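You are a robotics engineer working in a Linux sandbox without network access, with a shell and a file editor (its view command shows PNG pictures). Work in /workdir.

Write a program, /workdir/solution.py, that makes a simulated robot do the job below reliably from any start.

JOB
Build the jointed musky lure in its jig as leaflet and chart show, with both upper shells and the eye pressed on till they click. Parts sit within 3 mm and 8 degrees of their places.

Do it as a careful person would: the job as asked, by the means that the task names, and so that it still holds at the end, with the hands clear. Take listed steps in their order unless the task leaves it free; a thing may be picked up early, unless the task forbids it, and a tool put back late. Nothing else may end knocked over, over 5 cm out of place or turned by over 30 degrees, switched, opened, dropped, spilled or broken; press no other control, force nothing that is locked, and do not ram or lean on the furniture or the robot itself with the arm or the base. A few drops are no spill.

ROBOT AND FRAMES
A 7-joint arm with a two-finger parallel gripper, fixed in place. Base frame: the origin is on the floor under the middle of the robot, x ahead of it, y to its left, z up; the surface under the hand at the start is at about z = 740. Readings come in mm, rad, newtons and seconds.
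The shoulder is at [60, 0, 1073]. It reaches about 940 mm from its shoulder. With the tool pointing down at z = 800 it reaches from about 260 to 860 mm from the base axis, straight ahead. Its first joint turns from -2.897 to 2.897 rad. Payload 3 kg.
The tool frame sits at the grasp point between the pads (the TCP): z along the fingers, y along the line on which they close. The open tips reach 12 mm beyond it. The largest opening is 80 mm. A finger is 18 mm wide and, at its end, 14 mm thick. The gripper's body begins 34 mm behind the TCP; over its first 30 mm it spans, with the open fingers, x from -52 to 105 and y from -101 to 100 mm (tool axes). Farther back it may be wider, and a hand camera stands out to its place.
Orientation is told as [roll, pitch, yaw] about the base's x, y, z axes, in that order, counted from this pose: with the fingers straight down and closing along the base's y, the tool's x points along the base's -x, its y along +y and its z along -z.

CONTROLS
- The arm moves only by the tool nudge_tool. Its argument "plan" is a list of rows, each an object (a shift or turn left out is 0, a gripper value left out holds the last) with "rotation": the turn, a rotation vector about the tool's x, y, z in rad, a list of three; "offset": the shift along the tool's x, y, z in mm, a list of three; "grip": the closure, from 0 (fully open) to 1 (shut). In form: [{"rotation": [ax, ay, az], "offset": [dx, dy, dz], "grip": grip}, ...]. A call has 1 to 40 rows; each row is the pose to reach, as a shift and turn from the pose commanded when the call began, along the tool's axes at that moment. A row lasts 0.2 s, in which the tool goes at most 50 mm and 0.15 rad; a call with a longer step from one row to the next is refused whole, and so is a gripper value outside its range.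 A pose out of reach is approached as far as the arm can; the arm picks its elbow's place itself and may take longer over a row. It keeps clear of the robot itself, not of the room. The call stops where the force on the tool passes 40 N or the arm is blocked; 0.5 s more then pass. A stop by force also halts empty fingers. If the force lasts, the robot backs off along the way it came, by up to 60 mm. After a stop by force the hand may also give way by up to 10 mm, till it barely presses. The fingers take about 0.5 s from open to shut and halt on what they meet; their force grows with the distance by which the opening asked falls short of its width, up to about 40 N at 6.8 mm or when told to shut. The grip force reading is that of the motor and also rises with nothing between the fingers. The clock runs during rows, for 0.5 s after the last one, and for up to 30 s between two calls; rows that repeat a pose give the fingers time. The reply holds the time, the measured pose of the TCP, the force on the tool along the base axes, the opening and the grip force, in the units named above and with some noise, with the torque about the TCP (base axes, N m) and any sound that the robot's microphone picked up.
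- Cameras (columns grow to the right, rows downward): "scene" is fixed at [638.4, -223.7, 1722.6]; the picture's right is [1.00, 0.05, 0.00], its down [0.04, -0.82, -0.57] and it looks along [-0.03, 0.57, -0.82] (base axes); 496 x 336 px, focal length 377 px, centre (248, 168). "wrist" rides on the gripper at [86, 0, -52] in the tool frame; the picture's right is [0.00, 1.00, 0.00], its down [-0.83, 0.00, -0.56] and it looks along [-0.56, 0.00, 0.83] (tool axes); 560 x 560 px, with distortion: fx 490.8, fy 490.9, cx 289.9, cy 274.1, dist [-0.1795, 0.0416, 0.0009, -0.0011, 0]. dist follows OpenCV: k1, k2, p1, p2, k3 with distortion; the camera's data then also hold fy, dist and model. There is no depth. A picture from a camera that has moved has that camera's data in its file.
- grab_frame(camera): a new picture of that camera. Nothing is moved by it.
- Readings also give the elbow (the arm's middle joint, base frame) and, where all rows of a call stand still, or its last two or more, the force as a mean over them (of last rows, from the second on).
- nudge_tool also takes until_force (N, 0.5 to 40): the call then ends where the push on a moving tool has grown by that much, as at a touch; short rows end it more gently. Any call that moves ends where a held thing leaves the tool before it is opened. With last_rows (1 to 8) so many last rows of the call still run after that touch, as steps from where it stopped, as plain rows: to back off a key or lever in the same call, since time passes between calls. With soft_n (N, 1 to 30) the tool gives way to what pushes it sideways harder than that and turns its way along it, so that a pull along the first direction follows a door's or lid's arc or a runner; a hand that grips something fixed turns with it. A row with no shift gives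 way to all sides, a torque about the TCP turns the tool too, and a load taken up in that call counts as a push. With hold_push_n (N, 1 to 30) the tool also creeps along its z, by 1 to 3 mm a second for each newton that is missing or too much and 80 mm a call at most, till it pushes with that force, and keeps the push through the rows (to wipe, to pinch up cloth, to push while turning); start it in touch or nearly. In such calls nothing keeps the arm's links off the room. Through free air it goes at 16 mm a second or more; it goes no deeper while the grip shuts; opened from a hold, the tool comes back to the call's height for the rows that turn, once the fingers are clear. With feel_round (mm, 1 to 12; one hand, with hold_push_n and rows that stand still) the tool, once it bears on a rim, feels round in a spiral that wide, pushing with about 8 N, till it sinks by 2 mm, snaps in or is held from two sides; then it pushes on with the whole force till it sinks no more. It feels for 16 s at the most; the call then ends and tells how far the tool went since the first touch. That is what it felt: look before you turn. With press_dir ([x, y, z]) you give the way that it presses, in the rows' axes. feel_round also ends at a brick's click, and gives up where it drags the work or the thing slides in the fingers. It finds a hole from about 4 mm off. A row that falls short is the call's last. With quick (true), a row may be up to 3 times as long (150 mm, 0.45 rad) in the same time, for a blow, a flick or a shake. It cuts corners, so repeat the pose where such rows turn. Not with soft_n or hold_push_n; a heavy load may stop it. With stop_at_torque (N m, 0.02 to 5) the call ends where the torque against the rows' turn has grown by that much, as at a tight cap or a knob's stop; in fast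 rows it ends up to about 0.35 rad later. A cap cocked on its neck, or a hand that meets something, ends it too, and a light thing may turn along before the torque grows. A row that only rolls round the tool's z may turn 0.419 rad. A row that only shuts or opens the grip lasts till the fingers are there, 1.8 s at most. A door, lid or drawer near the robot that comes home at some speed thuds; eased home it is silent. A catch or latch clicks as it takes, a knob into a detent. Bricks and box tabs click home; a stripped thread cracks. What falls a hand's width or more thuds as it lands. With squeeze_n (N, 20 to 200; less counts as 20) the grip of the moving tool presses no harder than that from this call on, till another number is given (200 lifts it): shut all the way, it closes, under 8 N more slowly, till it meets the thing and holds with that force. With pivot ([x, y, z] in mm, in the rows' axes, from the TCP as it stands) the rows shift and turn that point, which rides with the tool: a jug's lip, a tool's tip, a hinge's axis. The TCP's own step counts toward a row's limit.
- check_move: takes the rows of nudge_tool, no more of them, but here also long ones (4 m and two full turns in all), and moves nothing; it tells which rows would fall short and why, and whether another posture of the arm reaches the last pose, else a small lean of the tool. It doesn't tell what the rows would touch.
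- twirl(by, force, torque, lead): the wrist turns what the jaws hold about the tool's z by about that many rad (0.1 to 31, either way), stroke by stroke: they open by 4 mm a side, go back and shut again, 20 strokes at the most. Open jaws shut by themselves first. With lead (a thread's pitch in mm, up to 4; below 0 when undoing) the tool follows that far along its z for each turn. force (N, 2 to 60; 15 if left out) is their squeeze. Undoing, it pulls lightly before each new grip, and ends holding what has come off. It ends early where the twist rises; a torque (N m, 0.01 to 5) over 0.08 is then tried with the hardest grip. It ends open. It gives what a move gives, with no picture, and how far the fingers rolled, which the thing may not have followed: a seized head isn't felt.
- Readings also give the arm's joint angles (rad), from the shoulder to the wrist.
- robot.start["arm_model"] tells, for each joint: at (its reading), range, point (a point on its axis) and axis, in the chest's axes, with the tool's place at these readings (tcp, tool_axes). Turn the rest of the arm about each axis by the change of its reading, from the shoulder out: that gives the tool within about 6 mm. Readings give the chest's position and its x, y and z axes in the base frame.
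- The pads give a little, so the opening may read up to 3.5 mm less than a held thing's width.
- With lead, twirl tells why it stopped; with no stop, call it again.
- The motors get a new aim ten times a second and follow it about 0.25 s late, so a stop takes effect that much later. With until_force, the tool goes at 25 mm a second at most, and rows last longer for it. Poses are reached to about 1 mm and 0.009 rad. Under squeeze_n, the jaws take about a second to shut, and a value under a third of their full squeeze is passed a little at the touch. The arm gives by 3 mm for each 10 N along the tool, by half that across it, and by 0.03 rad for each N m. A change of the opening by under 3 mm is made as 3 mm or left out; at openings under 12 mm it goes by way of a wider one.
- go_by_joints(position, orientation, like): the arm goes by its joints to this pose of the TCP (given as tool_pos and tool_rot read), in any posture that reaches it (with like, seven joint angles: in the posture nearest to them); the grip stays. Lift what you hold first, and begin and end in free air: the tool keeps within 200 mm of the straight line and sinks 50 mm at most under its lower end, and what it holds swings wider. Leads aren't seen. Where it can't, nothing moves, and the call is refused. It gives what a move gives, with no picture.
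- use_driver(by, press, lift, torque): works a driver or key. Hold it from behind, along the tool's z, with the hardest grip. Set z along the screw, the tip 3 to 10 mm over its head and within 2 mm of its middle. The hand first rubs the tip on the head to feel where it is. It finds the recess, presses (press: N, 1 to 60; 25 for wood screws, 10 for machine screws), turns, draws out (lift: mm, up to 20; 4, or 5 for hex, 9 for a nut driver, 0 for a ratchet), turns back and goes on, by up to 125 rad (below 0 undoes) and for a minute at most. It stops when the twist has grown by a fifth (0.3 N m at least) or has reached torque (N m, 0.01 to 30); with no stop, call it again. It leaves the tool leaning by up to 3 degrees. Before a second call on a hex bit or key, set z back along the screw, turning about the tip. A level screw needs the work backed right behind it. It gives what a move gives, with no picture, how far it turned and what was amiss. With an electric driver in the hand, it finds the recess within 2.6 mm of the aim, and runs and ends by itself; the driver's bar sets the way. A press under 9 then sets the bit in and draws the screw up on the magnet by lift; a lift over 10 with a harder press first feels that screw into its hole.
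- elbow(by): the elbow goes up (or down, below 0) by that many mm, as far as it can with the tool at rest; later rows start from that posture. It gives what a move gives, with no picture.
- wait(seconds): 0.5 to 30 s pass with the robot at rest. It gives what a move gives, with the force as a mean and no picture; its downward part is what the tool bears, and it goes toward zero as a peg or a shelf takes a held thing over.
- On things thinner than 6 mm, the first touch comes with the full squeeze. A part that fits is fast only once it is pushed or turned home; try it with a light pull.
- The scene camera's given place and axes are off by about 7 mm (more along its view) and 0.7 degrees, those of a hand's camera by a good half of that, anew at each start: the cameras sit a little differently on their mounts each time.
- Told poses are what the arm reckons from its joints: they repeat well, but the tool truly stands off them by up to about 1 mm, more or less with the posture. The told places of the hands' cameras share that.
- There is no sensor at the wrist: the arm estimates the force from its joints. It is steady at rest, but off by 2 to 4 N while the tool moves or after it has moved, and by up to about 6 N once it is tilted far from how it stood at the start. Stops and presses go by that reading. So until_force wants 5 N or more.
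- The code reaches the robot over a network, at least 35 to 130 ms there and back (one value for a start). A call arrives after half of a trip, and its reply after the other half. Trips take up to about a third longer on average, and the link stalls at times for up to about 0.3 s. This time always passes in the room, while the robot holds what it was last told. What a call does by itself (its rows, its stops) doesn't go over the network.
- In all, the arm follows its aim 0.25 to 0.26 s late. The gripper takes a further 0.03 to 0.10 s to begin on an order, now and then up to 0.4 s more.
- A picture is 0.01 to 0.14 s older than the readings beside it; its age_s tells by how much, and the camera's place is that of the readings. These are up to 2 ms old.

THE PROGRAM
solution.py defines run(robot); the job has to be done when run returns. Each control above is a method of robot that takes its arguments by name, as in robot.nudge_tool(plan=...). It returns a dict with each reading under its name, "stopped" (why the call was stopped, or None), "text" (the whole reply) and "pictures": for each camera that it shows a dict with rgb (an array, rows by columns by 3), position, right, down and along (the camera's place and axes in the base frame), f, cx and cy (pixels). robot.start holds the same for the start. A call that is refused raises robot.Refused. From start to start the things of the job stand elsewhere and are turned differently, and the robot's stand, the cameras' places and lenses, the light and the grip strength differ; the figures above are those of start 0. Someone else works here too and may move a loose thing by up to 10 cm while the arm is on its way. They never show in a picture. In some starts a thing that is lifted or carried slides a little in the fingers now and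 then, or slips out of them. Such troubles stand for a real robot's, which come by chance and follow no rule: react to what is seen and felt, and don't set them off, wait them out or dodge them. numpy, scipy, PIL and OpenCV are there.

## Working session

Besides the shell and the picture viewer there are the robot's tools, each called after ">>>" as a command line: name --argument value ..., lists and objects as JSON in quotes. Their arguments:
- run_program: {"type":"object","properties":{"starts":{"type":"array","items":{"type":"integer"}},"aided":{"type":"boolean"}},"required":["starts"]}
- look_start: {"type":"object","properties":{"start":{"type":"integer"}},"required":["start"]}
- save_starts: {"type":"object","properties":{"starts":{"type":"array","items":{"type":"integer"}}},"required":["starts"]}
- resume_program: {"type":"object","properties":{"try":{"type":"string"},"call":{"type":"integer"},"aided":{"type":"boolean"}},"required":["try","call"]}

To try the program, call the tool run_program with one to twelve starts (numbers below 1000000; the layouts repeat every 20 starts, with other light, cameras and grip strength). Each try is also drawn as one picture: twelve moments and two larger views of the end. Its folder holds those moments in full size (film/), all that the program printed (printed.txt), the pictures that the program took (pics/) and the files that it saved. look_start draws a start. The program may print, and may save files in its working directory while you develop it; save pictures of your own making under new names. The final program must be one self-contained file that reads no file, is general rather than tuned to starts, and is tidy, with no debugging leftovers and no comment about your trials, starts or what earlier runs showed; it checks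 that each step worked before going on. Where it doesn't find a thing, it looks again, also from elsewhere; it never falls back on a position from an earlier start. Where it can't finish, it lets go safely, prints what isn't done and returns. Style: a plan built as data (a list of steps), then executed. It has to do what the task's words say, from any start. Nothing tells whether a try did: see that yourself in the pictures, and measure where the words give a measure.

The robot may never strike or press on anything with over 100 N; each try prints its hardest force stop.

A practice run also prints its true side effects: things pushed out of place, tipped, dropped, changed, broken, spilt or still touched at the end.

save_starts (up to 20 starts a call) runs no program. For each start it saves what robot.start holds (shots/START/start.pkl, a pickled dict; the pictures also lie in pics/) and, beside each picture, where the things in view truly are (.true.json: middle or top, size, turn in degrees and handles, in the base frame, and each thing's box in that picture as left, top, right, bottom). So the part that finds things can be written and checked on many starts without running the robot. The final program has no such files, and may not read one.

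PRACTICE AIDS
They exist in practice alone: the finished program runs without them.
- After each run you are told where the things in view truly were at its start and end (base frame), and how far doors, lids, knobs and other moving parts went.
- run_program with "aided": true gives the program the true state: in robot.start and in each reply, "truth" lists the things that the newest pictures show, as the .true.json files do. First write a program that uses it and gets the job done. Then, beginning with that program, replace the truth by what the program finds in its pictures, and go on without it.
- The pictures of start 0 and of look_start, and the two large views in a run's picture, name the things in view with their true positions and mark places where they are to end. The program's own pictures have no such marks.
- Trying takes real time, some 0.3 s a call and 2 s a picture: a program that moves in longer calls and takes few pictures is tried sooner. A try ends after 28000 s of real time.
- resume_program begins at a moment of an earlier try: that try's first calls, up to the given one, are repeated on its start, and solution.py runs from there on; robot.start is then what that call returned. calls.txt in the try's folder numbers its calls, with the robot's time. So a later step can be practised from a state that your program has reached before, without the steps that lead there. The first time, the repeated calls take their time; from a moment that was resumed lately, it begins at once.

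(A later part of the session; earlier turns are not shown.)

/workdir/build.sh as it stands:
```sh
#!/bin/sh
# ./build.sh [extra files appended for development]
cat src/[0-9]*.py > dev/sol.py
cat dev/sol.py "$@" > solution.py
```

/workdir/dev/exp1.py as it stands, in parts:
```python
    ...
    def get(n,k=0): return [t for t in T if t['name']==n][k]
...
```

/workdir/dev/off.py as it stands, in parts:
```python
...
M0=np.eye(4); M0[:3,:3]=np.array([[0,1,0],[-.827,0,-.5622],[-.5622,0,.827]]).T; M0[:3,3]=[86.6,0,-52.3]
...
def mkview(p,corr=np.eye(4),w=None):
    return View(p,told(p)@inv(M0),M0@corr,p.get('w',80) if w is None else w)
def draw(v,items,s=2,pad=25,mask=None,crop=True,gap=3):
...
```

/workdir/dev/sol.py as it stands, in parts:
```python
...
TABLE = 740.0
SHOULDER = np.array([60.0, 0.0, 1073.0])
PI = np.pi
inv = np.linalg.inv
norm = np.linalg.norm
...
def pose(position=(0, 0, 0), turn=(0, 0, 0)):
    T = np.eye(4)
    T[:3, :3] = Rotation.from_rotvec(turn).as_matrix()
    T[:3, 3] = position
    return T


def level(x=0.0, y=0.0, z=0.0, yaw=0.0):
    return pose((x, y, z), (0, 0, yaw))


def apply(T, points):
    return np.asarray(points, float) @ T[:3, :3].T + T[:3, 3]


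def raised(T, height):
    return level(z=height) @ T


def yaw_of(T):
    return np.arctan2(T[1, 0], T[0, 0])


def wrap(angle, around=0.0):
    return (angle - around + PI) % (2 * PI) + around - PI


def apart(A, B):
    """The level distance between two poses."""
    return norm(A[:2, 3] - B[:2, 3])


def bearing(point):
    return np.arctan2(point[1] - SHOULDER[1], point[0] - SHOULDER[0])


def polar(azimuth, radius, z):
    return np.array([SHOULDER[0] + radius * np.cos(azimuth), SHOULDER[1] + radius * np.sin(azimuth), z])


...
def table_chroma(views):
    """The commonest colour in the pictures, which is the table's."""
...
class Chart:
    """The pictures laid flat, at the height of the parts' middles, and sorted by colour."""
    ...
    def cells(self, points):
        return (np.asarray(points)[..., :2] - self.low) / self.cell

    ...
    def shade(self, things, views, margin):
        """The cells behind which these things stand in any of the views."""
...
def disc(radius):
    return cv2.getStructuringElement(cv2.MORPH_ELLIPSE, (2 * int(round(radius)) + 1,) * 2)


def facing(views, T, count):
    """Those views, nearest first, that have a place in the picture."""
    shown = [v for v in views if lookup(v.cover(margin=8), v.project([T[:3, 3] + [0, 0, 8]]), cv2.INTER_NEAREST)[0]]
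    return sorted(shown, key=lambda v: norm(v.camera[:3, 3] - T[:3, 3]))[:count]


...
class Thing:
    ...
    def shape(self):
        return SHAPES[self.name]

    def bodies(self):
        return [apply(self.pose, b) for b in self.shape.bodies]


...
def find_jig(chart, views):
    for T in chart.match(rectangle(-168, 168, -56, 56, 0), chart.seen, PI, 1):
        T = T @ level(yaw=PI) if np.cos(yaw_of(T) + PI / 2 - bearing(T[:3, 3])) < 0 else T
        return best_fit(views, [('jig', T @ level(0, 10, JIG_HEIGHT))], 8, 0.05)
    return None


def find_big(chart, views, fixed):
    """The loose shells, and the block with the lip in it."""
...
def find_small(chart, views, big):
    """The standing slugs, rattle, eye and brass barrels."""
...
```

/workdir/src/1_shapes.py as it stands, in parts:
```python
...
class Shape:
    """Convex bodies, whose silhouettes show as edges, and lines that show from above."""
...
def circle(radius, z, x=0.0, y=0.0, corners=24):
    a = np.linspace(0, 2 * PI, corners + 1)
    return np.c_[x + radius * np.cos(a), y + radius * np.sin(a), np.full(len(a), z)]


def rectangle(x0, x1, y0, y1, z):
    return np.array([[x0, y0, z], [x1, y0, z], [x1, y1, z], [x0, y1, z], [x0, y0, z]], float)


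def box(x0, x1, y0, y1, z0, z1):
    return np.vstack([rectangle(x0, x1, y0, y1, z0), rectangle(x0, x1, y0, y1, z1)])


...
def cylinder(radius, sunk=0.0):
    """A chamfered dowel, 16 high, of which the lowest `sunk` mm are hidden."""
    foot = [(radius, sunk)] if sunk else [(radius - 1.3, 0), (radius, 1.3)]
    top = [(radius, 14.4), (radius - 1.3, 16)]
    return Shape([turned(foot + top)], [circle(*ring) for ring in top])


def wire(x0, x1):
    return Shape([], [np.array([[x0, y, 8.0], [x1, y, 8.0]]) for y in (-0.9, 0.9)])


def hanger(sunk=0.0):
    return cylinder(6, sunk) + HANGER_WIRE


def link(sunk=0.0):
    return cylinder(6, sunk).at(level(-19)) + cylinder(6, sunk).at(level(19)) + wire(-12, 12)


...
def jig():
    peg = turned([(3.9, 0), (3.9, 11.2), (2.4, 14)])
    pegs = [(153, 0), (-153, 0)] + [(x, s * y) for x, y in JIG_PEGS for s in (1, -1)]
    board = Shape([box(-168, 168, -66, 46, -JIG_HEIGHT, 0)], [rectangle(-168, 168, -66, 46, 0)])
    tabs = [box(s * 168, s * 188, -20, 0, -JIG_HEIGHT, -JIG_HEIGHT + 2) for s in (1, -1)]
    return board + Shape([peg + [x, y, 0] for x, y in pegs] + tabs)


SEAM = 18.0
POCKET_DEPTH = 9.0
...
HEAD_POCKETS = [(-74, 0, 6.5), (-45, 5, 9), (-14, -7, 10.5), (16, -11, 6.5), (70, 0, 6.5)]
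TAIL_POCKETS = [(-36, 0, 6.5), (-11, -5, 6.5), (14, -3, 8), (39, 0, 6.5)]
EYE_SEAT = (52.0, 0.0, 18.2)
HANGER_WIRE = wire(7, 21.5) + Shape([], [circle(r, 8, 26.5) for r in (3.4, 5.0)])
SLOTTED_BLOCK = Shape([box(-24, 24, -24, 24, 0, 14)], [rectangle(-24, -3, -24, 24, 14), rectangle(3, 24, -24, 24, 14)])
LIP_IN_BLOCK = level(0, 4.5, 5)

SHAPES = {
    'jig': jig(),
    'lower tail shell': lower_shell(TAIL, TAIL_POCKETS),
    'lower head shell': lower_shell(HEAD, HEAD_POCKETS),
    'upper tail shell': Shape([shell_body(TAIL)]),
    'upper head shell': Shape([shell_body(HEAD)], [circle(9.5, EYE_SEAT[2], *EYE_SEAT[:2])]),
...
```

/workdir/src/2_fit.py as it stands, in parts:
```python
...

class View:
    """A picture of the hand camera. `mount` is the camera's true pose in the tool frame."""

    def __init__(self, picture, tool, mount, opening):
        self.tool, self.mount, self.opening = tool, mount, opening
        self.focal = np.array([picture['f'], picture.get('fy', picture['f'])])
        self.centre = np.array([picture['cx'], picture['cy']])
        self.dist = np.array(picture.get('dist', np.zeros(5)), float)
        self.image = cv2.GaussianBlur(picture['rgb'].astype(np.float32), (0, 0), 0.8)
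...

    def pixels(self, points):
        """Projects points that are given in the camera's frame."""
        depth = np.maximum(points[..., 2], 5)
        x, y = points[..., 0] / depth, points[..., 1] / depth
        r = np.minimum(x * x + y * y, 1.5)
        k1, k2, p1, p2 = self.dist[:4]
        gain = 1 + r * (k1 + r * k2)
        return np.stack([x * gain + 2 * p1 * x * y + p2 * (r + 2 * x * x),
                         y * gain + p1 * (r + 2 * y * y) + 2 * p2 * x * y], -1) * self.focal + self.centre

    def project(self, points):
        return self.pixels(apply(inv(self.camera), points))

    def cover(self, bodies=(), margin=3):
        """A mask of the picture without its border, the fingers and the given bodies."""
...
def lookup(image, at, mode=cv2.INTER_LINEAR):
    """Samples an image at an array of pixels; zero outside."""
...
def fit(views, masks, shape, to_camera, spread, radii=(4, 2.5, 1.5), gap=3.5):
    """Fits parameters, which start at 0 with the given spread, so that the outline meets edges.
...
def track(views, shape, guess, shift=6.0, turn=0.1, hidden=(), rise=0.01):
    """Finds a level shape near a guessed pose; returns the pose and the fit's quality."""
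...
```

```bash
cd /workdir; df -h . | tail -1; ls runs/009_start15/pics | head -4; cat runs/009_start15/pics/$(ls runs/009_start15/pics | grep json | sed -n 4p) | head -c 600; echo; python - <<'EOF'
s=open('/workdir/src/1_shapes.py').read()
s=s.replace("LIP_IN_BLOCK = level(0, 4.5, 5)","LIP_IN_BLOCK = level(0, 4.8, 5)")
s=s.replace("""    return board + Shape([peg + [x, y, 0] for x, y in pegs] + tabs)""","""    return board + Shape([peg + [x, y, 0] for x, y in pegs] + tabs + [box(-37, -33, -15, 15, 0, 12)])""")
open('/workdir/src/1_shapes.py','w').write(s)
s=open('/workdir/src/2_fit.py').read()
old=s[s.index("class View:"):s.index("    def pixels(self")]
new='''class Rig:
    """The hand camera's pose in the tool frame: as told, and the correction to that."""
    told = np.eye(4)
    correction = np.eye(4)


def told_camera(picture):
    T = pose(picture['position'])
    T[:3, :3] = Rotation.from_matrix(np.array([picture['right'], picture['down'], picture['along']]).T).as_matrix()
    return T


class View:
    """A picture of the hand camera."""

    def __init__(self, picture, rig, opening):
        self.told, self.rig, self.opening = told_camera(picture), rig, opening
        self.focal = np.array([picture['f'], picture.get('fy', picture['f'])])
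        self.centre = np.array([picture['cx'], picture['cy']])
        self.dist = np.array(picture.get('dist', np.zeros(5)), float)
        self.image = cv2.GaussianBlur(picture['rgb'].astype(np.float32), (0, 0), 0.8)
        self.size = np.array(self.image.shape[1::-1])
        self._slopes = {}

    @property
    def camera(self):
        return self.told @ self.rig.correction

    @property
    def tool(self):
        return self.told @ inv(self.rig.told)

'''
s=s.replace(old,new)
open('/workdir/src/2_fit.py','w').write(s)
s=open('/workdir/dev/off.py').read()
s=s.replace("    return View(p,told(p)@inv(M0),M0@corr,p.get('w',80) if w is None else w)","    r=Rig(); r.told=M0; r.correction=corr\n    return View(p,r,p.get('w',80) if w is None else w)")
open('/workdir/dev/off.py','w').write(s)
EOF
cat > src/4_arm.py <<'EOF'
# ---------------------------------------------------------------- the arm

FINGERS_DOWN = np.diag([-1.0, 1.0, -1.0])
TIP = 12.0                        # how far the fingertips reach beyond the TCP
WRIST_MIDDLE, WRIST_SPAN = 0.72, 2.55   # the hand's yaw, less its bearing, that the last joint allows
STRETCH_LIMIT = 714.0             # from the shoulder to the wrist


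class Trouble(Exception):
    """A move or a check went wrong, and the step has to be taken up again."""


def tool_pose(position, yaw, pitch=0.0, roll=0.0):
    """The camera looks along `yaw`; a positive pitch lifts the camera's side of the hand."""
    T = pose(position)
    T[:3, :3] = Rotation.from_euler('xyz', [roll, pitch, yaw]).as_matrix() @ FINGERS_DOWN
    return T


def coordinates(T):
    """Bearing, radius, height, roll, pitch and wrist turn: moves are even in these."""
    roll, pitch, yaw = Rotation.from_matrix(T[:3, :3] @ FINGERS_DOWN).as_euler('xyz')
    azimuth = bearing(T[:3, 3])
    return np.array([azimuth, norm(T[:2, 3] - SHOULDER[:2]), T[2, 3], roll, pitch, wrap(yaw - azimuth, WRIST_MIDDLE)])


def from_coordinates(c):
    return tool_pose(polar(*c[:3]), c[0] + c[5], c[4], c[3])


def stretch(T):
    to_flange = T[:3, 3] - 207 * T[:3, 2] - SHOULDER
    along = to_flange @ T[:3, 2]
    return np.hypot(along, norm(to_flange - along * T[:3, 2]) - 88)


def strain(T):
    """The cost of a tool pose near the arm's limits; infinite beyond them."""
    if stretch(T) > STRETCH_LIMIT or norm(T[:2, 3]) < 290:
        return np.inf
    twist = abs(coordinates(T)[5] - WRIST_MIDDLE)
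    return np.inf if twist > WRIST_SPAN else max(0, stretch(T) - 700) / 10 + 0.2 * twist + max(0, twist - 2.1)


def between(A, B, share):
    turn = Rotation.from_matrix(B[:3, :3] @ A[:3, :3].T).as_rotvec()
    T = pose(turn=share * turn) @ A
    T[:3, 3] = A[:3, 3] + share * (B[:3, 3] - A[:3, 3])
    return T


def angle_between(A, B):
    return Rotation.from_matrix(B[:3, :3] @ A[:3, :3].T).magnitude()


class Arm:
    def __init__(self, robot):
        self.robot, self.rig = robot, Rig()
        self.bias = np.zeros(3)
        self.pairs = []
        self.take(robot.start)
        self.rig.told = inv(self.tool) @ told_camera(robot.start['pictures']['wrist'])

    def take(self, reply):
        roll, pitch, yaw = reply['tool_rot']
        self.reply, self.opening = reply, reply['gripper_width']
        self.tool = tool_pose(reply['tool_pos'] + self.bias, yaw, pitch, roll)

    def snap(self):
        view = View(self.robot.grab_frame(camera='wrist')['pictures']['wrist'], self.rig, self.opening)
        self.pairs.append((pose(-self.bias) @ self.tool, view.told))
        self.tool = view.tool
        return view

    def learn_mount(self):
        """Sorts the gap between the tool's readings and the camera's into mount and bias."""
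        readings, cameras = (np.array(a) for a in zip(*self.pairs))
        rows = np.concatenate([readings[:, :3, :3], np.tile(np.eye(3), (len(readings), 1, 1))], 2).reshape(-1, 6)
        gaps = (cameras - readings)[:, :3, 3].ravel()
        x = np.linalg.lstsq(np.vstack([rows, 0.2 * np.eye(6)[3:]]), np.r_[gaps, 0, 0, 0], rcond=None)[0]
        self.rig.told = pose(x[:3], Rotation.from_matrix((inv(readings) @ cameras)[:, :3, :3]).mean().as_rotvec())
        self.bias = x[3:]

    def follow(self, poses, opening=None, **options):
        """Runs through the poses, one a row; False if something stopped the tool."""
        for start in range(0, len(poses), 40):
            plan = [{'offset': T[:3, 3].tolist(), 'rotation': Rotation.from_matrix(T[:3, :3]).as_rotvec().tolist()}
                    for T in inv(self.tool) @ np.array(poses[start:start + 40])]
            if opening is not None:
                plan[0]['grip'] = float(np.clip(1 - opening / 80, 0, 1))
            self.take(self.robot.nudge_tool(plan=plan, **options))
            dbg_move(self, poses[min(start + 39, len(poses) - 1)])  #dbg
            if self.reply['stopped']:
                return False
        return True

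    def line(self, goal, step=20.0, **options):
        """A straight move at `step` mm a row."""
        count = int(np.ceil(max(norm(goal[:3, 3] - self.tool[:3, 3]) / step, angle_between(self.tool, goal) / 0.08, 1)))
        return self.follow([between(self.tool, goal, (i + 1) / count) for i in range(count)], **options)

    def route(self, way, step, opening=None):
        """Goes through a list of coordinates at an even pace, starting and ending gently."""
        way = np.array(way)
        change = np.diff(way, axis=0)
        length = norm(np.c_[change[:, 0] * np.maximum(way[1:, 1], way[:-1, 1]), change[:, 1:3]], axis=1)
        turn = norm(np.c_[change[:, 3:5], change[:, 0] + change[:, 5]], axis=1)
        run = np.r_[0, np.cumsum(np.maximum(length / step, turn / min(0.13, step / 220)) + 1e-6)]
        pace = np.r_[0.3, 0.7, np.ones(max(0, int(np.ceil(run[-1] - 1.85)))), 0.6, 0.25]
        at = np.cumsum(pace) / pace.sum() * run[-1]
        return self.follow([from_coordinates(c) for c in np.array([np.interp(at, run, a) for a in way.T]).T], opening)

    def open(self, opening):
        self.follow([self.tool], opening)

    def heard_click(self):
        return any(word in str(self.reply.get('heard', '')) for word in ('snap', 'click'))


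EOF
cat > src/5_room.py <<'EOF'
# ---------------------------------------------------------------- room for the hand, and grasps

def surface(shape, spacing=2.5):
    """Points on the top of each body of a shape, its edge included."""
    points = []
    for body in shape.bodies:
        hull = cv2.convexHull(body[:, :2].astype(np.float32))
        low, high = body[:, :2].min(0), body[:, :2].max(0)
        grid = np.stack(np.meshgrid(*(np.arange(a, b, 2 * spacing) for a, b in zip(low, high))), -1).reshape(-1, 2)
        inner = [p for p in grid if cv2.pointPolygonTest(hull, tuple(p), False) > 0]
        flat = np.vstack([dotted(np.vstack([hull[:, 0], hull[:1, 0]]), spacing)] + inner)
        points.append(np.c_[flat, np.full(len(flat), body[:, 2].max())])
    return np.vstack(points)


def dotted(line, spacing):
    run = np.r_[0, np.cumsum(norm(np.diff(line, axis=0), axis=1))]
    at = np.linspace(0, run[-1], int(run[-1] / spacing) + 2)
    return np.array([np.interp(at, run, a) for a in line.T]).T


SURFACES = {name: surface(shape) for name, shape in SHAPES.items()}
WIRES = {'wire hanger': np.vstack([dotted(l, 2) for l in HANGER_WIRE.lines]) + [0, 0, 1],
         'joint link': np.vstack([dotted(l, 2) for l in wire(-12, 12).lines]) + [0, 0, 1],
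         'barrel': np.vstack([circle(r, 9) for r in (12, 19, 26, 31)])}
NO_POINTS = np.zeros((0, 3))


def solid(things):
    return np.vstack([NO_POINTS] + [apply(t.pose, np.vstack([SURFACES[t.name], WIRES.get(t.name, NO_POINTS)]))
                                    for t in things])


def find_walls(chart, views, things):
    """Points on what stands behind the parts: leaflet and chart, which lean back, and the cans."""
    far = norm(chart.grid - SHOULDER[:2], axis=-1) > 600
    standing = (chart.seen & ~chart.table & far & ~chart.shade(things, views, 8)).astype(np.uint8)
    standing = cv2.morphologyEx(cv2.morphologyEx(standing, cv2.MORPH_CLOSE, disc(2)), cv2.MORPH_OPEN, disc(16))
    depth = cv2.distanceTransform(standing, cv2.DIST_L2, 5)[::4, ::4] * chart.cell
    points = [NO_POINTS]
    for height in range(10, 260, 30):
        face = chart.grid[::4, ::4][(depth > 0.3 * height) & (depth < 0.3 * height + 8)]
        points.append(np.c_[face, np.full(len(face), TABLE + height)])
    return np.vstack(points)


def clearance(T, opening, points):
    """The room beside the fingers and the hand's body, among the points that they don't pass over."""
    x, y, z = apply(inv(T), points).T
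    fingers = np.maximum(abs(x) - 9, abs(y) - opening / 2 - 14 - np.clip(-4 - z, 0, 32))
    body = np.minimum(np.maximum(abs(x) - 52, abs(y) - 101), np.maximum(abs(x - 55) - 55, abs(y) - 55))
    return min(fingers[z < TIP + 0.3].min(initial=99), body[z < -30].min(initial=99))


HAND_CORNERS = np.array([[-52, 0, -34], [110, 0, -34], [0, 101, -34], [0, -101, -34]], float)


@dataclass
class Grasp:
    tool: np.ndarray      # the tool's pose in the part's frame
    width: float
    opening: float
    cost: float = 0.0
    direct: bool = True   # whether the part can go straight to its place in this grasp


def make_grasp(name, spot, tip, yaw, pitch):
    """The middle of the fingertips' edge at `tip` above a spot of the part; None if they don't fit."""
    T = tool_pose((*spot, tip), yaw, pitch) @ pose((0, 0, -TIP))
    top = SURFACES[name]
    x, y, z = apply(inv(T), np.vstack([top, top * [1, 1, 0] + [0, 0, tip]])).T
    pinched = y[(abs(x) < 9) & (z < TIP + 4)]
    width = np.ptp(pinched)
    if width > 70:
        return None
    T = T @ pose((0, (pinched.min() + pinched.max()) / 2, 0))
    opening = min(80.0, width + (22 if width > 30 else 16))
    wires = apply(inv(T), WIRES.get(name, NO_POINTS))
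    if name != 'barrel' and clearance(np.eye(4), opening, wires[abs(wires[:, 1]) > 3.5] - [0, 0, 1.2]) < 1:
        return None
    return Grasp(T, width, opening, 6 * abs(pitch))


def tilted_tip(tip, pitch):
    """The height for the middle of the fingertips' edge that leaves its low corner at `tip`."""
    return tip + 9 * abs(np.sin(pitch))


ALL_ROUND = np.radians(np.arange(0, 360, 15))
ALONG, ACROSS = [0.0, PI], [PI / 2, -PI / 2]
ROUND_PARTS = ('rattle chamber', 'small slug', 'large slug', 'glass eye')

# Where a part is taken to be set in: the spot, the fingertips' height and the hand's yaws on it.
HOLDS = {
    'lower tail shell': ((8, 0), 4.0, ALONG),
    'lower head shell': ((-12, 0), 4.0, ALONG),
    'upper tail shell': ((8, 0), 2.5, ALONG),
    'upper head shell': ((-10, 0), 2.5, ALONG),
    'joint link': ((0, 0), 10.2, ACROSS),
    'wire hanger': ((0, 0), 10.6, ALL_ROUND),
    'rattle chamber': ((0, 0), 10.0, ALL_ROUND),
    'small slug': ((0, 0), 10.0, ALL_ROUND),
    'large slug': ((0, 0), 10.0, ALL_ROUND),
    'glass eye': ((0, 0), 3.0, ALL_ROUND),
    'diving lip': ((0, -7), 24.0, ACROSS),
}


def direct_grasps(name):
    spot, tip, yaws = HOLDS[name]
    pitches = np.radians([0, 5, -5, 10, -10] + ([15, -15, 22, -22] if name == 'diving lip' else []))
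    for yaw in yaws:
        for pitch in pitches:
            grasp = make_grasp(name, spot, tilted_tip(tip - 0.5 * bool(pitch), pitch), yaw, pitch)
            if grasp:
                # The camera has to see the hanger's ring and the lip's blade.
                away = {'wire hanger': 2 * max(0, np.cos(yaw) - 0.3), 'diving lip': 2 * (yaw < 0)}
                grasp.cost += away.get(name, 0)
                yield grasp


def fetching_grasps(name):
    """Grasps that only serve to bring a part to where it can be taken well."""
    if 'shell' in name:
        spots = [(x, 0) for x in (np.arange(-60, 70, 15) if 'head' in name else np.arange(-42, 43, 12))]
    else:
        spots = [(-19, 0), (19, 0)] if name == 'joint link' else [(0, 0)]
    for spot in spots:
        for yaw in ALL_ROUND:
            askew = np.arcsin(abs(np.sin(yaw))) if 'shell' in name else 0
            for pitch in np.radians([0, 10, -10, 15, -15, 20, 25, 30, 35, 40]) if askew < 1.1 else []:
                tips = [tilted_tip(2.0, pitch)] + ([10.8 + abs(pitch)] if name in WIRES else [])
                for tip in tips:
                    grasp = make_grasp(name, spot, tip, yaw, pitch)
                    if grasp:
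                        grasp.cost += 6 * askew + abs(spot[0]) / 25 + (tip > 10)
                        grasp.direct = False
                        yield grasp


def cost_of(T, opening, points):
    """How badly a tool pose suits the arm and fits among the points; infinite if it doesn't."""
    cost = strain(T)
    if cost == np.inf or apply(T, HAND_CORNERS)[:, 2].min() < TABLE + 6:
        return np.inf
    room = clearance(T, opening, points)
    return np.inf if room < 1 else cost + max(0, 8 - room) ** 2 / 10


def near(points, T, radius=190):
    return points[norm(points[:, :2] - T[:2, 3], axis=1) < radius]


EOF
cat > src/6_job.py <<'EOF'
# ---------------------------------------------------------------- the job

@dataclass
class Step:
    part: str
    holder: str           # what the part goes into or onto
    seat: np.ndarray      # the part's pose on the holder
    entry: float          # how far above its seat the part first meets the holder
    click: bool = False


def pocket(pockets, index, yaw=0.0):
    return level(*pockets[index][:2], SEAM - POCKET_DEPTH, yaw)


PLAN = [
    Step('lower tail shell', 'jig', level(-93), 14),
    Step('lower head shell', 'jig', level(58), 14),
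    Step('joint link', 'lower head shell', pocket(HEAD_POCKETS, 0) @ level(-19), POCKET_DEPTH),
    Step('rattle chamber', 'lower head shell', pocket(HEAD_POCKETS, 1), POCKET_DEPTH),
    Step('small slug', 'lower tail shell', pocket(TAIL_POCKETS, 2), POCKET_DEPTH),
    Step('large slug', 'lower head shell', pocket(HEAD_POCKETS, 2), POCKET_DEPTH),
    Step('wire hanger', 'lower tail shell', pocket(TAIL_POCKETS, 0, PI), POCKET_DEPTH),
    Step('wire hanger', 'lower tail shell', pocket(TAIL_POCKETS, 1, -PI / 2), POCKET_DEPTH),
    Step('wire hanger', 'lower head shell', pocket(HEAD_POCKETS, 3, -PI / 2), POCKET_DEPTH),
    Step('wire hanger', 'lower head shell', pocket(HEAD_POCKETS, 4), POCKET_DEPTH),
    Step('diving lip', 'lower head shell', level(46.5, -33), 12),
    Step('upper tail shell', 'lower tail shell', level(z=SEAM), 8, click=True),
    Step('upper head shell', 'lower head shell', level(z=SEAM), 8, click=True),
    Step('glass eye', 'upper head shell', level(*EYE_SEAT), 4, click=True),
]

SEATED = {'joint link': link(POCKET_DEPTH), 'wire hanger': hanger(POCKET_DEPTH),
          'rattle chamber': cylinder(8.5, POCKET_DEPTH), 'small slug': cylinder(7.5, POCKET_DEPTH),
          'large slug': cylinder(10, POCKET_DEPTH)}


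class Builder:
    def __init__(self, robot):
        self.arm = Arm(robot)
        scene = robot.start['pictures']['scene']
        eye, along = np.array(scene['position']), np.array(scene['along'])
        self.middle = bearing(eye + along * (TABLE - eye[2]) / along[2])
        self.colour = None
        self.built = []          # the jig and what has been set in
        self.loose = []          # what lies on the table
        self.walls = NO_POINTS
        self.held = None         # the part in the hand, with its pose in the tool frame

    # ---- moving

    def obstacles(self, without=None):
        return np.vstack([solid([t for t in self.built + self.loose if t is not without]), self.walls])

    def travel(self, goal, opening=None):
        """Goes to a pose, as low as what lies on the way allows, and round the boards."""
        start, end = coordinates(self.arm.tool), coordinates(goal)
        wide = max(self.arm.opening, opening or 0)
        for radius in (np.inf, 760, 700, 640, 580, 500):
            inner = [np.r_[c[0], min(c[1], radius), c[2:]] for c in (start, end)]
            way = np.vstack([np.linspace(start, inner[0], 6), np.linspace(*inner, 40), np.linspace(inner[1], end, 6)])
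            way[:, 2] = np.maximum(way[:, 2], self.cruising_heights(way, wide))
            poses = [from_coordinates(c) for c in way]
            if all(stretch(T) < STRETCH_LIMIT + 2 and clearance(T, wide, near(self.walls, T, 230)) > 0 for T in poses):
                break
        if not self.arm.route([start, *way, end], 26 if self.held else 42, opening):
            raise Trouble('the move was stopped')
        if norm(self.arm.tool[:3, 3] - goal[:3, 3]) > 12 or angle_between(self.arm.tool, goal) > 0.06:
            self.arm.take(self.arm.robot.go_by_joints(
                position=(raised(goal, 60)[:3, 3] - self.arm.bias).tolist(),
                orientation=[end[3], end[4], wrap(end[0] + end[5])], like=[end[0], 0.3, 0, 2, 0, 0.8, -end[5]]))
            self.arm.line(goal)

    def cruising_heights(self, way, opening):
        """For each point of a way, the height at which fingers and load pass over everything."""
        carried = [box(-9, 9, -opening / 2 - 14, opening / 2 + 14, 0, TIP)] + (self.held.bodies() if self.held else [])
        carried = np.vstack(carried)
        points = solid(self.built + self.loose)
        places = np.array([polar(*c[:3])[:2] for c in way])
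        reach = norm(carried[:, :2], axis=1).max() + 12
        distance = norm(places[:, None] - points[None, :, :2], axis=2)
        tops = (points[:, 2] - 0.8 * np.maximum(distance - reach, 0)).max(1, initial=TABLE + 18)
        hang = [-(carried @ from_coordinates(c)[2, :3]).min() for c in way]
        return tops + hang + 10

    def overview(self, point, height=275):
        """A picture of a place from above, with the fingers out of the way."""
        azimuth, radius = bearing(point), norm(point[:2] - SHOULDER[:2])
        pitch = 0.3
        T = tool_pose(polar(azimuth, np.clip(radius - 25 - 0.3 * height, 330, 680), TABLE + height - 65), azimuth, pitch)
        self.travel(T, 80)
        return self.arm.snap()

    def sweep(self, half_angle, count, radius=430):
        views = []
        azimuths = self.middle + np.linspace(-half_angle, half_angle, count)
        for azimuth in azimuths[::-1] if bearing(self.arm.tool[:3, 3]) > self.middle else azimuths:
            self.travel(tool_pose(polar(azimuth, radius, TABLE + 275), azimuth), 80)
            views.append(self.arm.snap())
        return views

    # ---- learning the table

    def survey(self):
        """Finds the jig, calibrates the camera on it, and notes parts and boards."""
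        for half_angle, count, radius in ((0.9, 7, 430), (1.4, 9, 520)):
            views = self.sweep(half_angle, count, radius)
            self.colour = table_chroma(views)
            jig = find_jig(Chart(views, self.colour), views)
            if jig:
                break
        else:
            raise Trouble('the jig is not to be seen')
        self.built = [jig]
        self.calibrate(jig, facing(views, jig.pose, 3))
        chart = self.take_stock(views)
        self.walls = find_walls(chart, views, self.built + self.loose)

    def calibrate(self, jig, far_views):
        """Fits the camera's mounting error and the jig's pose to pictures from all four sides."""
        rig, views = self.arm.rig, []
        for turn in (-PI / 2, 0, PI / 2, PI):
            yaw = bearing(jig.pose[:3, 3]) + turn
            aim = apply(jig.pose, [0, -10, 0]) + 30 * np.array([np.cos(yaw), np.sin(yaw), 0])
            self.travel(tool_pose(aim, yaw, 0.1) @ pose(-apply(rig.told, [0, 0, 225])), 80)
            views.append(self.arm.snap())
        self.arm.learn_mount()
        views += far_views
        spread = np.array([15, 15, 0.03, 3, 3, 3, 0.01, 0.01, 0.01])

        def to_camera(x, view):
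            return inv(view.camera @ pose(x[3:6], x[6:])) @ jig.pose @ level(x[0], x[1], 0, x[2])

        def accept(x):
            rig.correction, jig.pose = rig.correction @ pose(x[3:6], x[6:]), jig.pose @ level(x[0], x[1], 0, x[2])

        marks = rectangle(-80, 80, -66, 46, 0)
        seen = [v.project(apply(track([v], jig.shape, jig.pose, 24, 0.05)[0], marks)) for v in views]
        accept(least_squares(lambda x: np.r_[np.ravel([v.pixels(apply(to_camera(x, v), marks)) - s
                                                       for v, s in zip(views, seen)]) / 3, x / spread],
                             np.zeros(9), x_scale=spread, loss='soft_l1').x)
        x, jig.quality, _ = fit(views, [v.cover() for v in views], jig.shape, to_camera, spread, (12, 8, 5, 3, 2, 1.5))
        accept(x)
        dbg('calibrated', jig.quality, jig.pose[:2, 3], np.degrees(yaw_of(jig.pose)), rig.correction[:3, 3], np.degrees(Rotation.from_matrix(rig.correction[:3, :3]).as_rotvec()), rig.told[:3, 3], self.arm.bias)  #dbg

    def take_stock(self, views):
        """Replaces what is known of the table, as far as the views show it."""
        chart = Chart(views, self.colour)
        shown = cv2.erode(chart.seen.astype(np.uint8), disc(4))
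        kept = [t for t in self.loose if lookup(shown, chart.cells(solid([t])), cv2.INTER_NEAREST).mean() < 0.95]
        big = find_big(chart, views, self.built)
        kept = [t for t in kept if t.name not in [b.name for b in big]]
        found = big + find_small(chart, views, self.built + big + [t for t in kept if 'shell' in t.name or 'block' in t.name])
        self.loose = found + [t for t in kept if all(apart(t.pose, f.pose) > 10 for f in found)]
        dbg('stock', [(t.name, t.pose[:2, 3].round(), round(t.quality, 2)) for t in found])  #dbg
        return chart
EOF
cat > dev/dbg.py <<'EOF'


# ---- development only
import pickle, time
np.set_printoptions(suppress=True, precision=2, linewidth=250)
LOG = [None]; REC = []; CLOCK = [0, 0]
def dbg(*a):
    a = [round(x, 2) if isinstance(x, (float, np.floating)) else x for x in a]
    print(f'[{len(REC)} {CLOCK[0]:.0f}s]', *a, file=LOG[0], flush=True)
STD = ('clock','tool_pos','tool_rot','ft_force','moment','gripper_width','grip_force','joint angles','elbow','chest position','chest axes','stops so far','mean force')
def dbg_move(arm, goal):
    L = arm.reply; CLOCK[0] = L['clock']
    extra = [l[:150] for l in L['text'].split('\n') if l.split(':')[0] not in STD and not l.startswith(('joints allow', 'truth'))]
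    dbg('    mv', arm.tool[:3, 3].round(1), 'err', (arm.tool - goal)[:3, 3].round(1), 'F', L['ft_force'], 'w', L['gripper_width'], 'q', L['joint angles'][2], L['joint angles'][6], *extra)
class Recorder:
    def __init__(s, r): s.r = r; s.start = r.start; s.Refused = r.Refused; s.f = open('rec.pkl', 'wb'); s.save('start', {}, r.start)
    def save(s, n, k, L):
        L = dict(L)
        if 'pictures' in L: L['pictures'] = {c: {a: b for a, b in p.items() if a != 'rgb'} for c, p in L['pictures'].items()}
        pickle.dump((n, k, L), s.f); s.f.flush()
    def __getattr__(s, n):
        def call(**k):
            L = getattr(s.r, n)(**k); REC.append(1); s.save(n, k, L); return L
        return call
_run = globals().get('run')
def run(robot):
    LOG[0] = open('log.txt', 'w')
    globals().get('dev_run', _run)(Recorder(robot))
EOF
cat > dev/exp2.py <<'EOF'
def dev_run(robot):
    b=Builder(robot); b.survey()
EOF
./build.sh dev/dbg.py dev/exp2.py; python -c "import time; t=time.time(); import solution; print(time.time()-t)"
```

```text
/dev/vda        252G  2.1G   80G   3% /
000_scene.json
000_scene.png
000_wrist.json
000_wrist.png
{"position": [330.5, 747.1, 863.9], "right": [0.5025, -0.8646, 0.0011], "down": [-0.7155, -0.4151, 0.562], "along": [-0.4854, -0.2832, -0.8272], "f": 490.8, "cx": 289.9, "cy": 274.1, "fy": 490.9, "dist": [-0.1795, 0.0416, 0.0009, -0.0011, 0], "model": "radial", "age_s": 0.028}
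0.41756558418273926
```

>>> run_program --starts '[3,12,16,17]' --aided true

```text
start 3: the program ran to its end; ended at 30 s after 22 calls; force stops 0; side effects: none; picture: runs/010_start3/film.png
truly, at the start (base frame, mm): lower head shell middle [306.0, 426.0, 749.0], turned -15.0 degrees; lower tail shell middle [230.0, 650.0, 749.0], turned -150.0 degrees; wire hanger middle [333.0, 623.0, 748.0], turned -42.0 degrees; wire hanger middle [361.0, 822.0, 748.0], turned 75.0 degrees; wire hanger middle [340.0, 735.0, 748.0], turned -70.0 degrees; joint link middle [299.0, 794.0, 748.0], turned -116.0 degrees; large ballast slug middle [424.0, 288.0, 748.0], turned -20.0 degrees; small ballast slug middle [607.0, 137.0, 748.0], turned 3.0 degrees; diving lip middle [719.0, 433.0, 763.0], turned -17.0 degrees; upper head shell middle [829.0, 259.0, 751.0], turned -56.0 degrees; upper tail shell middle [725.0, 176.0, 749.0], turned -56.0 degrees
truly, at the end (base frame, mm): lower head shell middle [306.0, 426.0, 749.0], turned -15.0 degrees; lower tail shell middle [230.0, 650.0, 749.0], turned -150.0 degrees; wire hanger middle [333.0, 623.0, 748.0], turned -42.0 degrees; wire hanger middle [361.0, 822.0, 748.0], turned 75.0 degrees; wire hanger middle [340.0, 735.0, 748.0], turned -70.0 degrees; joint link middle [299.0, 794.0, 748.0], turned -116.0 degrees; large ballast slug middle [424.0, 288.0, 748.0], turned -20.0 degrees; glass eye middle [504.0, 306.0, 745.0], turned 158.0 degrees; slotted block middle [717.0, 429.0, 747.0], turned -17.0 degrees; lure chart middle [912.0, 492.0, 873.0], turned -51.0 degrees; leaflet middle [575.0, 832.0, 873.0], turned -46.0 degrees

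start 12: the program ran to its end; ended at 31 s after 22 calls; force stops 0; side effects: none; picture: runs/010_start12/film.png
truly, at the start (base frame, mm): lower head shell middle [242.0, 570.0, 749.0], turned 45.0 degrees; lower tail shell middle [380.0, 623.0, 749.0], turned -47.0 degrees; wire hanger middle [380.0, 531.0, 748.0], turned -18.0 degrees; joint link middle [515.0, 610.0, 748.0], turned 154.0 degrees; large ballast slug middle [421.0, 379.0, 748.0], turned 123.0 degrees; small ballast slug middle [830.0, 309.0, 748.0], turned 46.0 degrees; rattle chamber middle [615.0, 472.0, 748.0], turned 118.0 degrees; diving lip middle [754.0, 322.0, 763.0], turned -68.0 degrees; upper head shell middle [805.0, 101.0, 751.0], turned 178.0 degrees; upper tail shell middle [577.0, 228.0, 749.0], turned 131.0 degrees; glass eye middle [744.0, 200.0, 745.0], turned -147.0 degrees; slotted block middle [749.0, 320.0, 747.0], turned -68.0 degrees
truly, at the end (base frame, mm): lower head shell middle [242.0, 570.0, 749.0], turned 45.0 degrees; lower tail shell middle [380.0, 623.0, 749.0], turned -47.0 degrees; wire hanger middle [380.0, 531.0, 748.0], turned -18.0 degrees; joint link middle [515.0, 610.0, 748.0], turned 154.0 degrees; large ballast slug middle [421.0, 379.0, 748.0], turned 123.0 degrees; small ballast slug middle [830.0, 309.0, 748.0], turned 46.0 degrees; rattle chamber middle [615.0, 472.0, 748.0], turned 118.0 degrees; diving lip middle [754.0, 322.0, 763.0], turned -68.0 degrees; upper head shell middle [805.0, 101.0, 751.0], turned 178.0 degrees; upper tail shell middle [577.0, 228.0, 749.0], turned 131.0 degrees; glass eye middle [744.0, 200.0, 745.0], turned -147.0 degrees; slotted block middle [749.0, 320.0, 747.0], turned -68.0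 degrees; lure chart middle [922.0, 449.0, 873.0], turned -45.0 degrees; leaflet middle [600.0, 806.0, 873.0], turned -52.0 degrees

start 16: the program ran to its end; ended at 32 s after 22 calls; force stops 0; side effects: none; picture: runs/010_start16/film.png
truly, at the start (base frame, mm): lower head shell middle [243.0, 474.0, 749.0], turned -19.0 degrees; lower tail shell middle [244.0, 745.0, 749.0], turned -126.0 degrees; wire hanger middle [634.0, 572.0, 748.0], turned -148.0 degrees; wire hanger middle [494.0, 557.0, 748.0], turned -105.0 degrees; wire hanger middle [543.0, 532.0, 748.0], turned -115.0 degrees; joint link middle [586.0, 477.0, 748.0], turned 144.0 degrees; large ballast slug middle [638.0, 498.0, 748.0], turned 116.0 degrees; small ballast slug middle [930.0, 153.0, 748.0], turned -10.0 degrees; rattle chamber middle [724.0, 223.0, 748.0], turned -6.0 degrees; diving lip middle [682.0, 430.0, 763.0], turned -63.0 degrees; upper head shell middle [629.0, 132.0, 751.0], turned 179.0 degrees; upper tail shell middle [826.0, 184.0, 749.0], turned 12.0 degrees; glass eye middle [752.0, -13.0, 745.0], turned 160.0 degrees
truly, at the end (base frame, mm): lower head shell middle [243.0, 474.0, 749.0], turned -19.0 degrees; lower tail shell middle [244.0, 745.0, 749.0], turned -126.0 degrees; wire hanger middle [543.0, 532.0, 748.0], turned -115.0 degrees; joint link middle [586.0, 477.0, 748.0], turned 144.0 degrees; large ballast slug middle [638.0, 498.0, 748.0], turned 116.0 degrees; small ballast slug middle [930.0, 153.0, 748.0], turned -10.0 degrees; rattle chamber middle [724.0, 223.0, 748.0], turned -6.0 degrees; diving lip middle [682.0, 430.0, 763.0], turned -63.0 degrees; upper head shell middle [629.0, 132.0, 751.0], turned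 179.0 degrees; upper tail shell middle [826.0, 184.0, 749.0], turned 12.0 degrees; glass eye middle [752.0, -13.0, 745.0], turned 160.0 degrees; slotted block middle [678.0, 427.0, 747.0], turned -63.0 degrees; leaflet middle [626.0, 802.0, 873.0], turned -48.0 degrees; lure chart middle [975.0, 426.0, 873.0], turned -37.0 degrees

start 17: the program ran to its end; ended at 32 s after 22 calls; force stops 0; side effects: none; picture: runs/010_start17/film.png
truly, at the start (base frame, mm): lower head shell middle [314.0, 569.0, 749.0], turned -45.0 degrees; lower tail shell middle [453.0, 613.0, 749.0], turned -74.0 degrees; wire hanger middle [541.0, 650.0, 748.0], turned -12.0 degrees; wire hanger middle [268.0, 787.0, 748.0], turned 134.0 degrees; wire hanger middle [205.0, 469.0, 748.0], turned -59.0 degrees; wire hanger middle [389.0, 711.0, 748.0], turned 116.0 degrees; joint link middle [311.0, 340.0, 748.0], turned 92.0 degrees; large ballast slug middle [421.0, 316.0, 748.0], turned -122.0 degrees; small ballast slug middle [522.0, 276.0, 748.0], turned -4.0 degrees; rattle chamber middle [605.0, 526.0, 748.0], turned 123.0 degrees; diving lip middle [749.0, 359.0, 763.0], turned -26.0 degrees; upper head shell middle [754.0, -32.0, 751.0], turned 131.0 degrees; upper tail shell middle [936.0, 125.0, 749.0], turned 118.0 degrees; glass eye middle [464.0, 231.0, 745.0], turned 143.0 degrees; slotted block middle [747.0, 355.0, 747.0], turned -26.0 degrees
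truly, at the end (base frame, mm): lower head shell middle [314.0, 569.0, 749.0], turned -45.0 degrees; lower tail shell middle [453.0, 613.0, 749.0], turned -74.0 degrees; wire hanger middle [541.0, 650.0, 748.0], turned -12.0 degrees; wire hanger middle [268.0, 787.0, 748.0], turned 134.0 degrees; wire hanger middle [205.0, 469.0, 748.0], turned -59.0 degrees; wire hanger middle [389.0, 711.0, 748.0], turned 116.0 degrees; joint link middle [311.0, 340.0, 748.0], turned 92.0 degrees; large ballast slug middle [421.0, 316.0, 748.0], turned -122.0 degrees; small ballast slug middle [522.0, 276.0, 748.0], turned -4.0 degrees; rattle chamber middle [605.0, 526.0, 748.0], turned 123.0 degrees; upper head shell middle [754.0, -32.0, 751.0], turned 131.0 degrees; upper tail shell middle [936.0, 125.0, 749.0], turned 118.0 degrees; glass eye middle [464.0, 231.0, 745.0], turned 143.0 degrees; slotted block middle [747.0, 355.0, 747.0], turned -26.0 degrees; leaflet middle [654.0, 757.0, 873.0], turned -37.0 degrees; lure chart middle [963.0, 372.0, 873.0], turned -49.0 degrees
```

```bash
cd /workdir
ls src; for s in 3 12 16 17; do grep -E "calibrated" runs/010_start$s/log.txt; done; grep mv runs/010_start3/log.txt | cut -c1-170; ls runs/010_start3/pics | head -30 | tr '\n' ' '; head -5 runs/010_start3/calls.txt
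```

```text
0_base.py
1_shapes.py
2_fit.py
3_find.py
4_arm.py
5_room.py
6_job.py
[22 30s] calibrated 0.86 [526.35 429.62] -44.97 [  0.81   7.82 -10.  ] [-0.15 -0.08  0.32] [ 88.04  -0.02 -51.33] [-0.1   0.63 -0.19]
[22 31s] calibrated 0.81 [562.25 393.28] -44.99 [-4.18  1.98 10.57] [-0.06 -0.46  0.47] [ 86.41   0.06 -52.46] [-0.44  0.34 -0.17]
[22 32s] calibrated 0.78 [563.64 392.27] -45.08 [ 0.28 -0.23  1.64] [ 0.39  0.09 -0.05] [ 86.35  -0.01 -51.97] [ 0.75 -0.16  0.47]
[22 32s] calibrated 0.82 [561.93 393.08] -44.91 [-1.24  3.38  2.83] [ 0.27 -0.34  0.07] [ 86.36   0.16 -51.75] [-0.56  0.55  0.66]
[1 2s]     mv [ 481.4  -83.4 1014.7] err [-0.3  0.4 -0.3] F [1.5, 0.5, -0.4] w 80.1 q -0.11 0.04
[3 4s]     mv [ 487.7   44.6 1015. ] err [0. 0. 0.] F [0.3, 0.0, -1.6] w 80.1 q 0.03 -0.01
[5 5s]     mv [ 454.7  169.3 1015. ] err [-0.7  0.3  0. ] F [0.9, 0.3, -0.5] w 80.1 q 0.17 -0.04
[7 7s]     mv [ 387.5  278.5 1015.4] err [-0.3  0.2  0.4] F [2.3, -0.2, -0.1] w 80.1 q 0.3 -0.08
[9 9s]     mv [ 290.9  362.2 1015.1] err [-0.1 -0.5  0.1] F [1.3, -0.4, -0.8] w 80.1 q 0.43 -0.12
[11 11s]     mv [ 173.   413.1 1014.7] err [-0.5 -1.7 -0.3] F [1.8, -0.3, -1.2] w 80.1 q 0.56 -0.16
[13 13s]     mv [  44.4  429.  1015.8] err [-1.4 -0.8  0.8] F [1.9, 0.4, 0.1] w 80.1 q 0.68 -0.22
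[15 19s]     mv [516.3 405.8 888. ] err [-1.  -2.2 -2.1] F [0.6, 0.4, -1.8] w 80.1 q 0.26 1.54
[17 23s]     mv [519.5 416.  889.9] err [ 0.2  0.5 -0.2] F [0.7, -1.2, -1.2] w 80.1 q 0.46 0.19
[19 26s]     mv [511.7 417.2 890.4] err [ 0.  -0.3  0.3] F [1.8, -0.2, -1.6] w 80.1 q 0.7 -1.15
[21 30s]     mv [509.2 408.2 889.8] err [-0.5 -1.7 -0.3] F [0.2, -0.9, -0.7] w 80.1 q 0.99 -2.61
000_scene.json 000_scene.png 000_wrist.json 000_wrist.png 002_wrist.json 002_wrist.png 004_wrist.json 004_wrist.png 007_wrist.json 007_wrist.png 009_wrist.json 009_wrist.png 011_wrist.json 011_wrist.png 014_wrist.json 014_wrist.png 016_wrist.json 016_wrist.png 019_wrist.json 019_wrist.png 021_wrist.json 021_wrist.png 024_wrist.json 024_wrist.png 026_wrist.json 026_wrist.png 1 1.8 s nudge_tool
2 1.8 s grab_frame
3 3.6 s nudge_tool
4 3.6 s grab_frame
5 5.4 s nudge_tool
```

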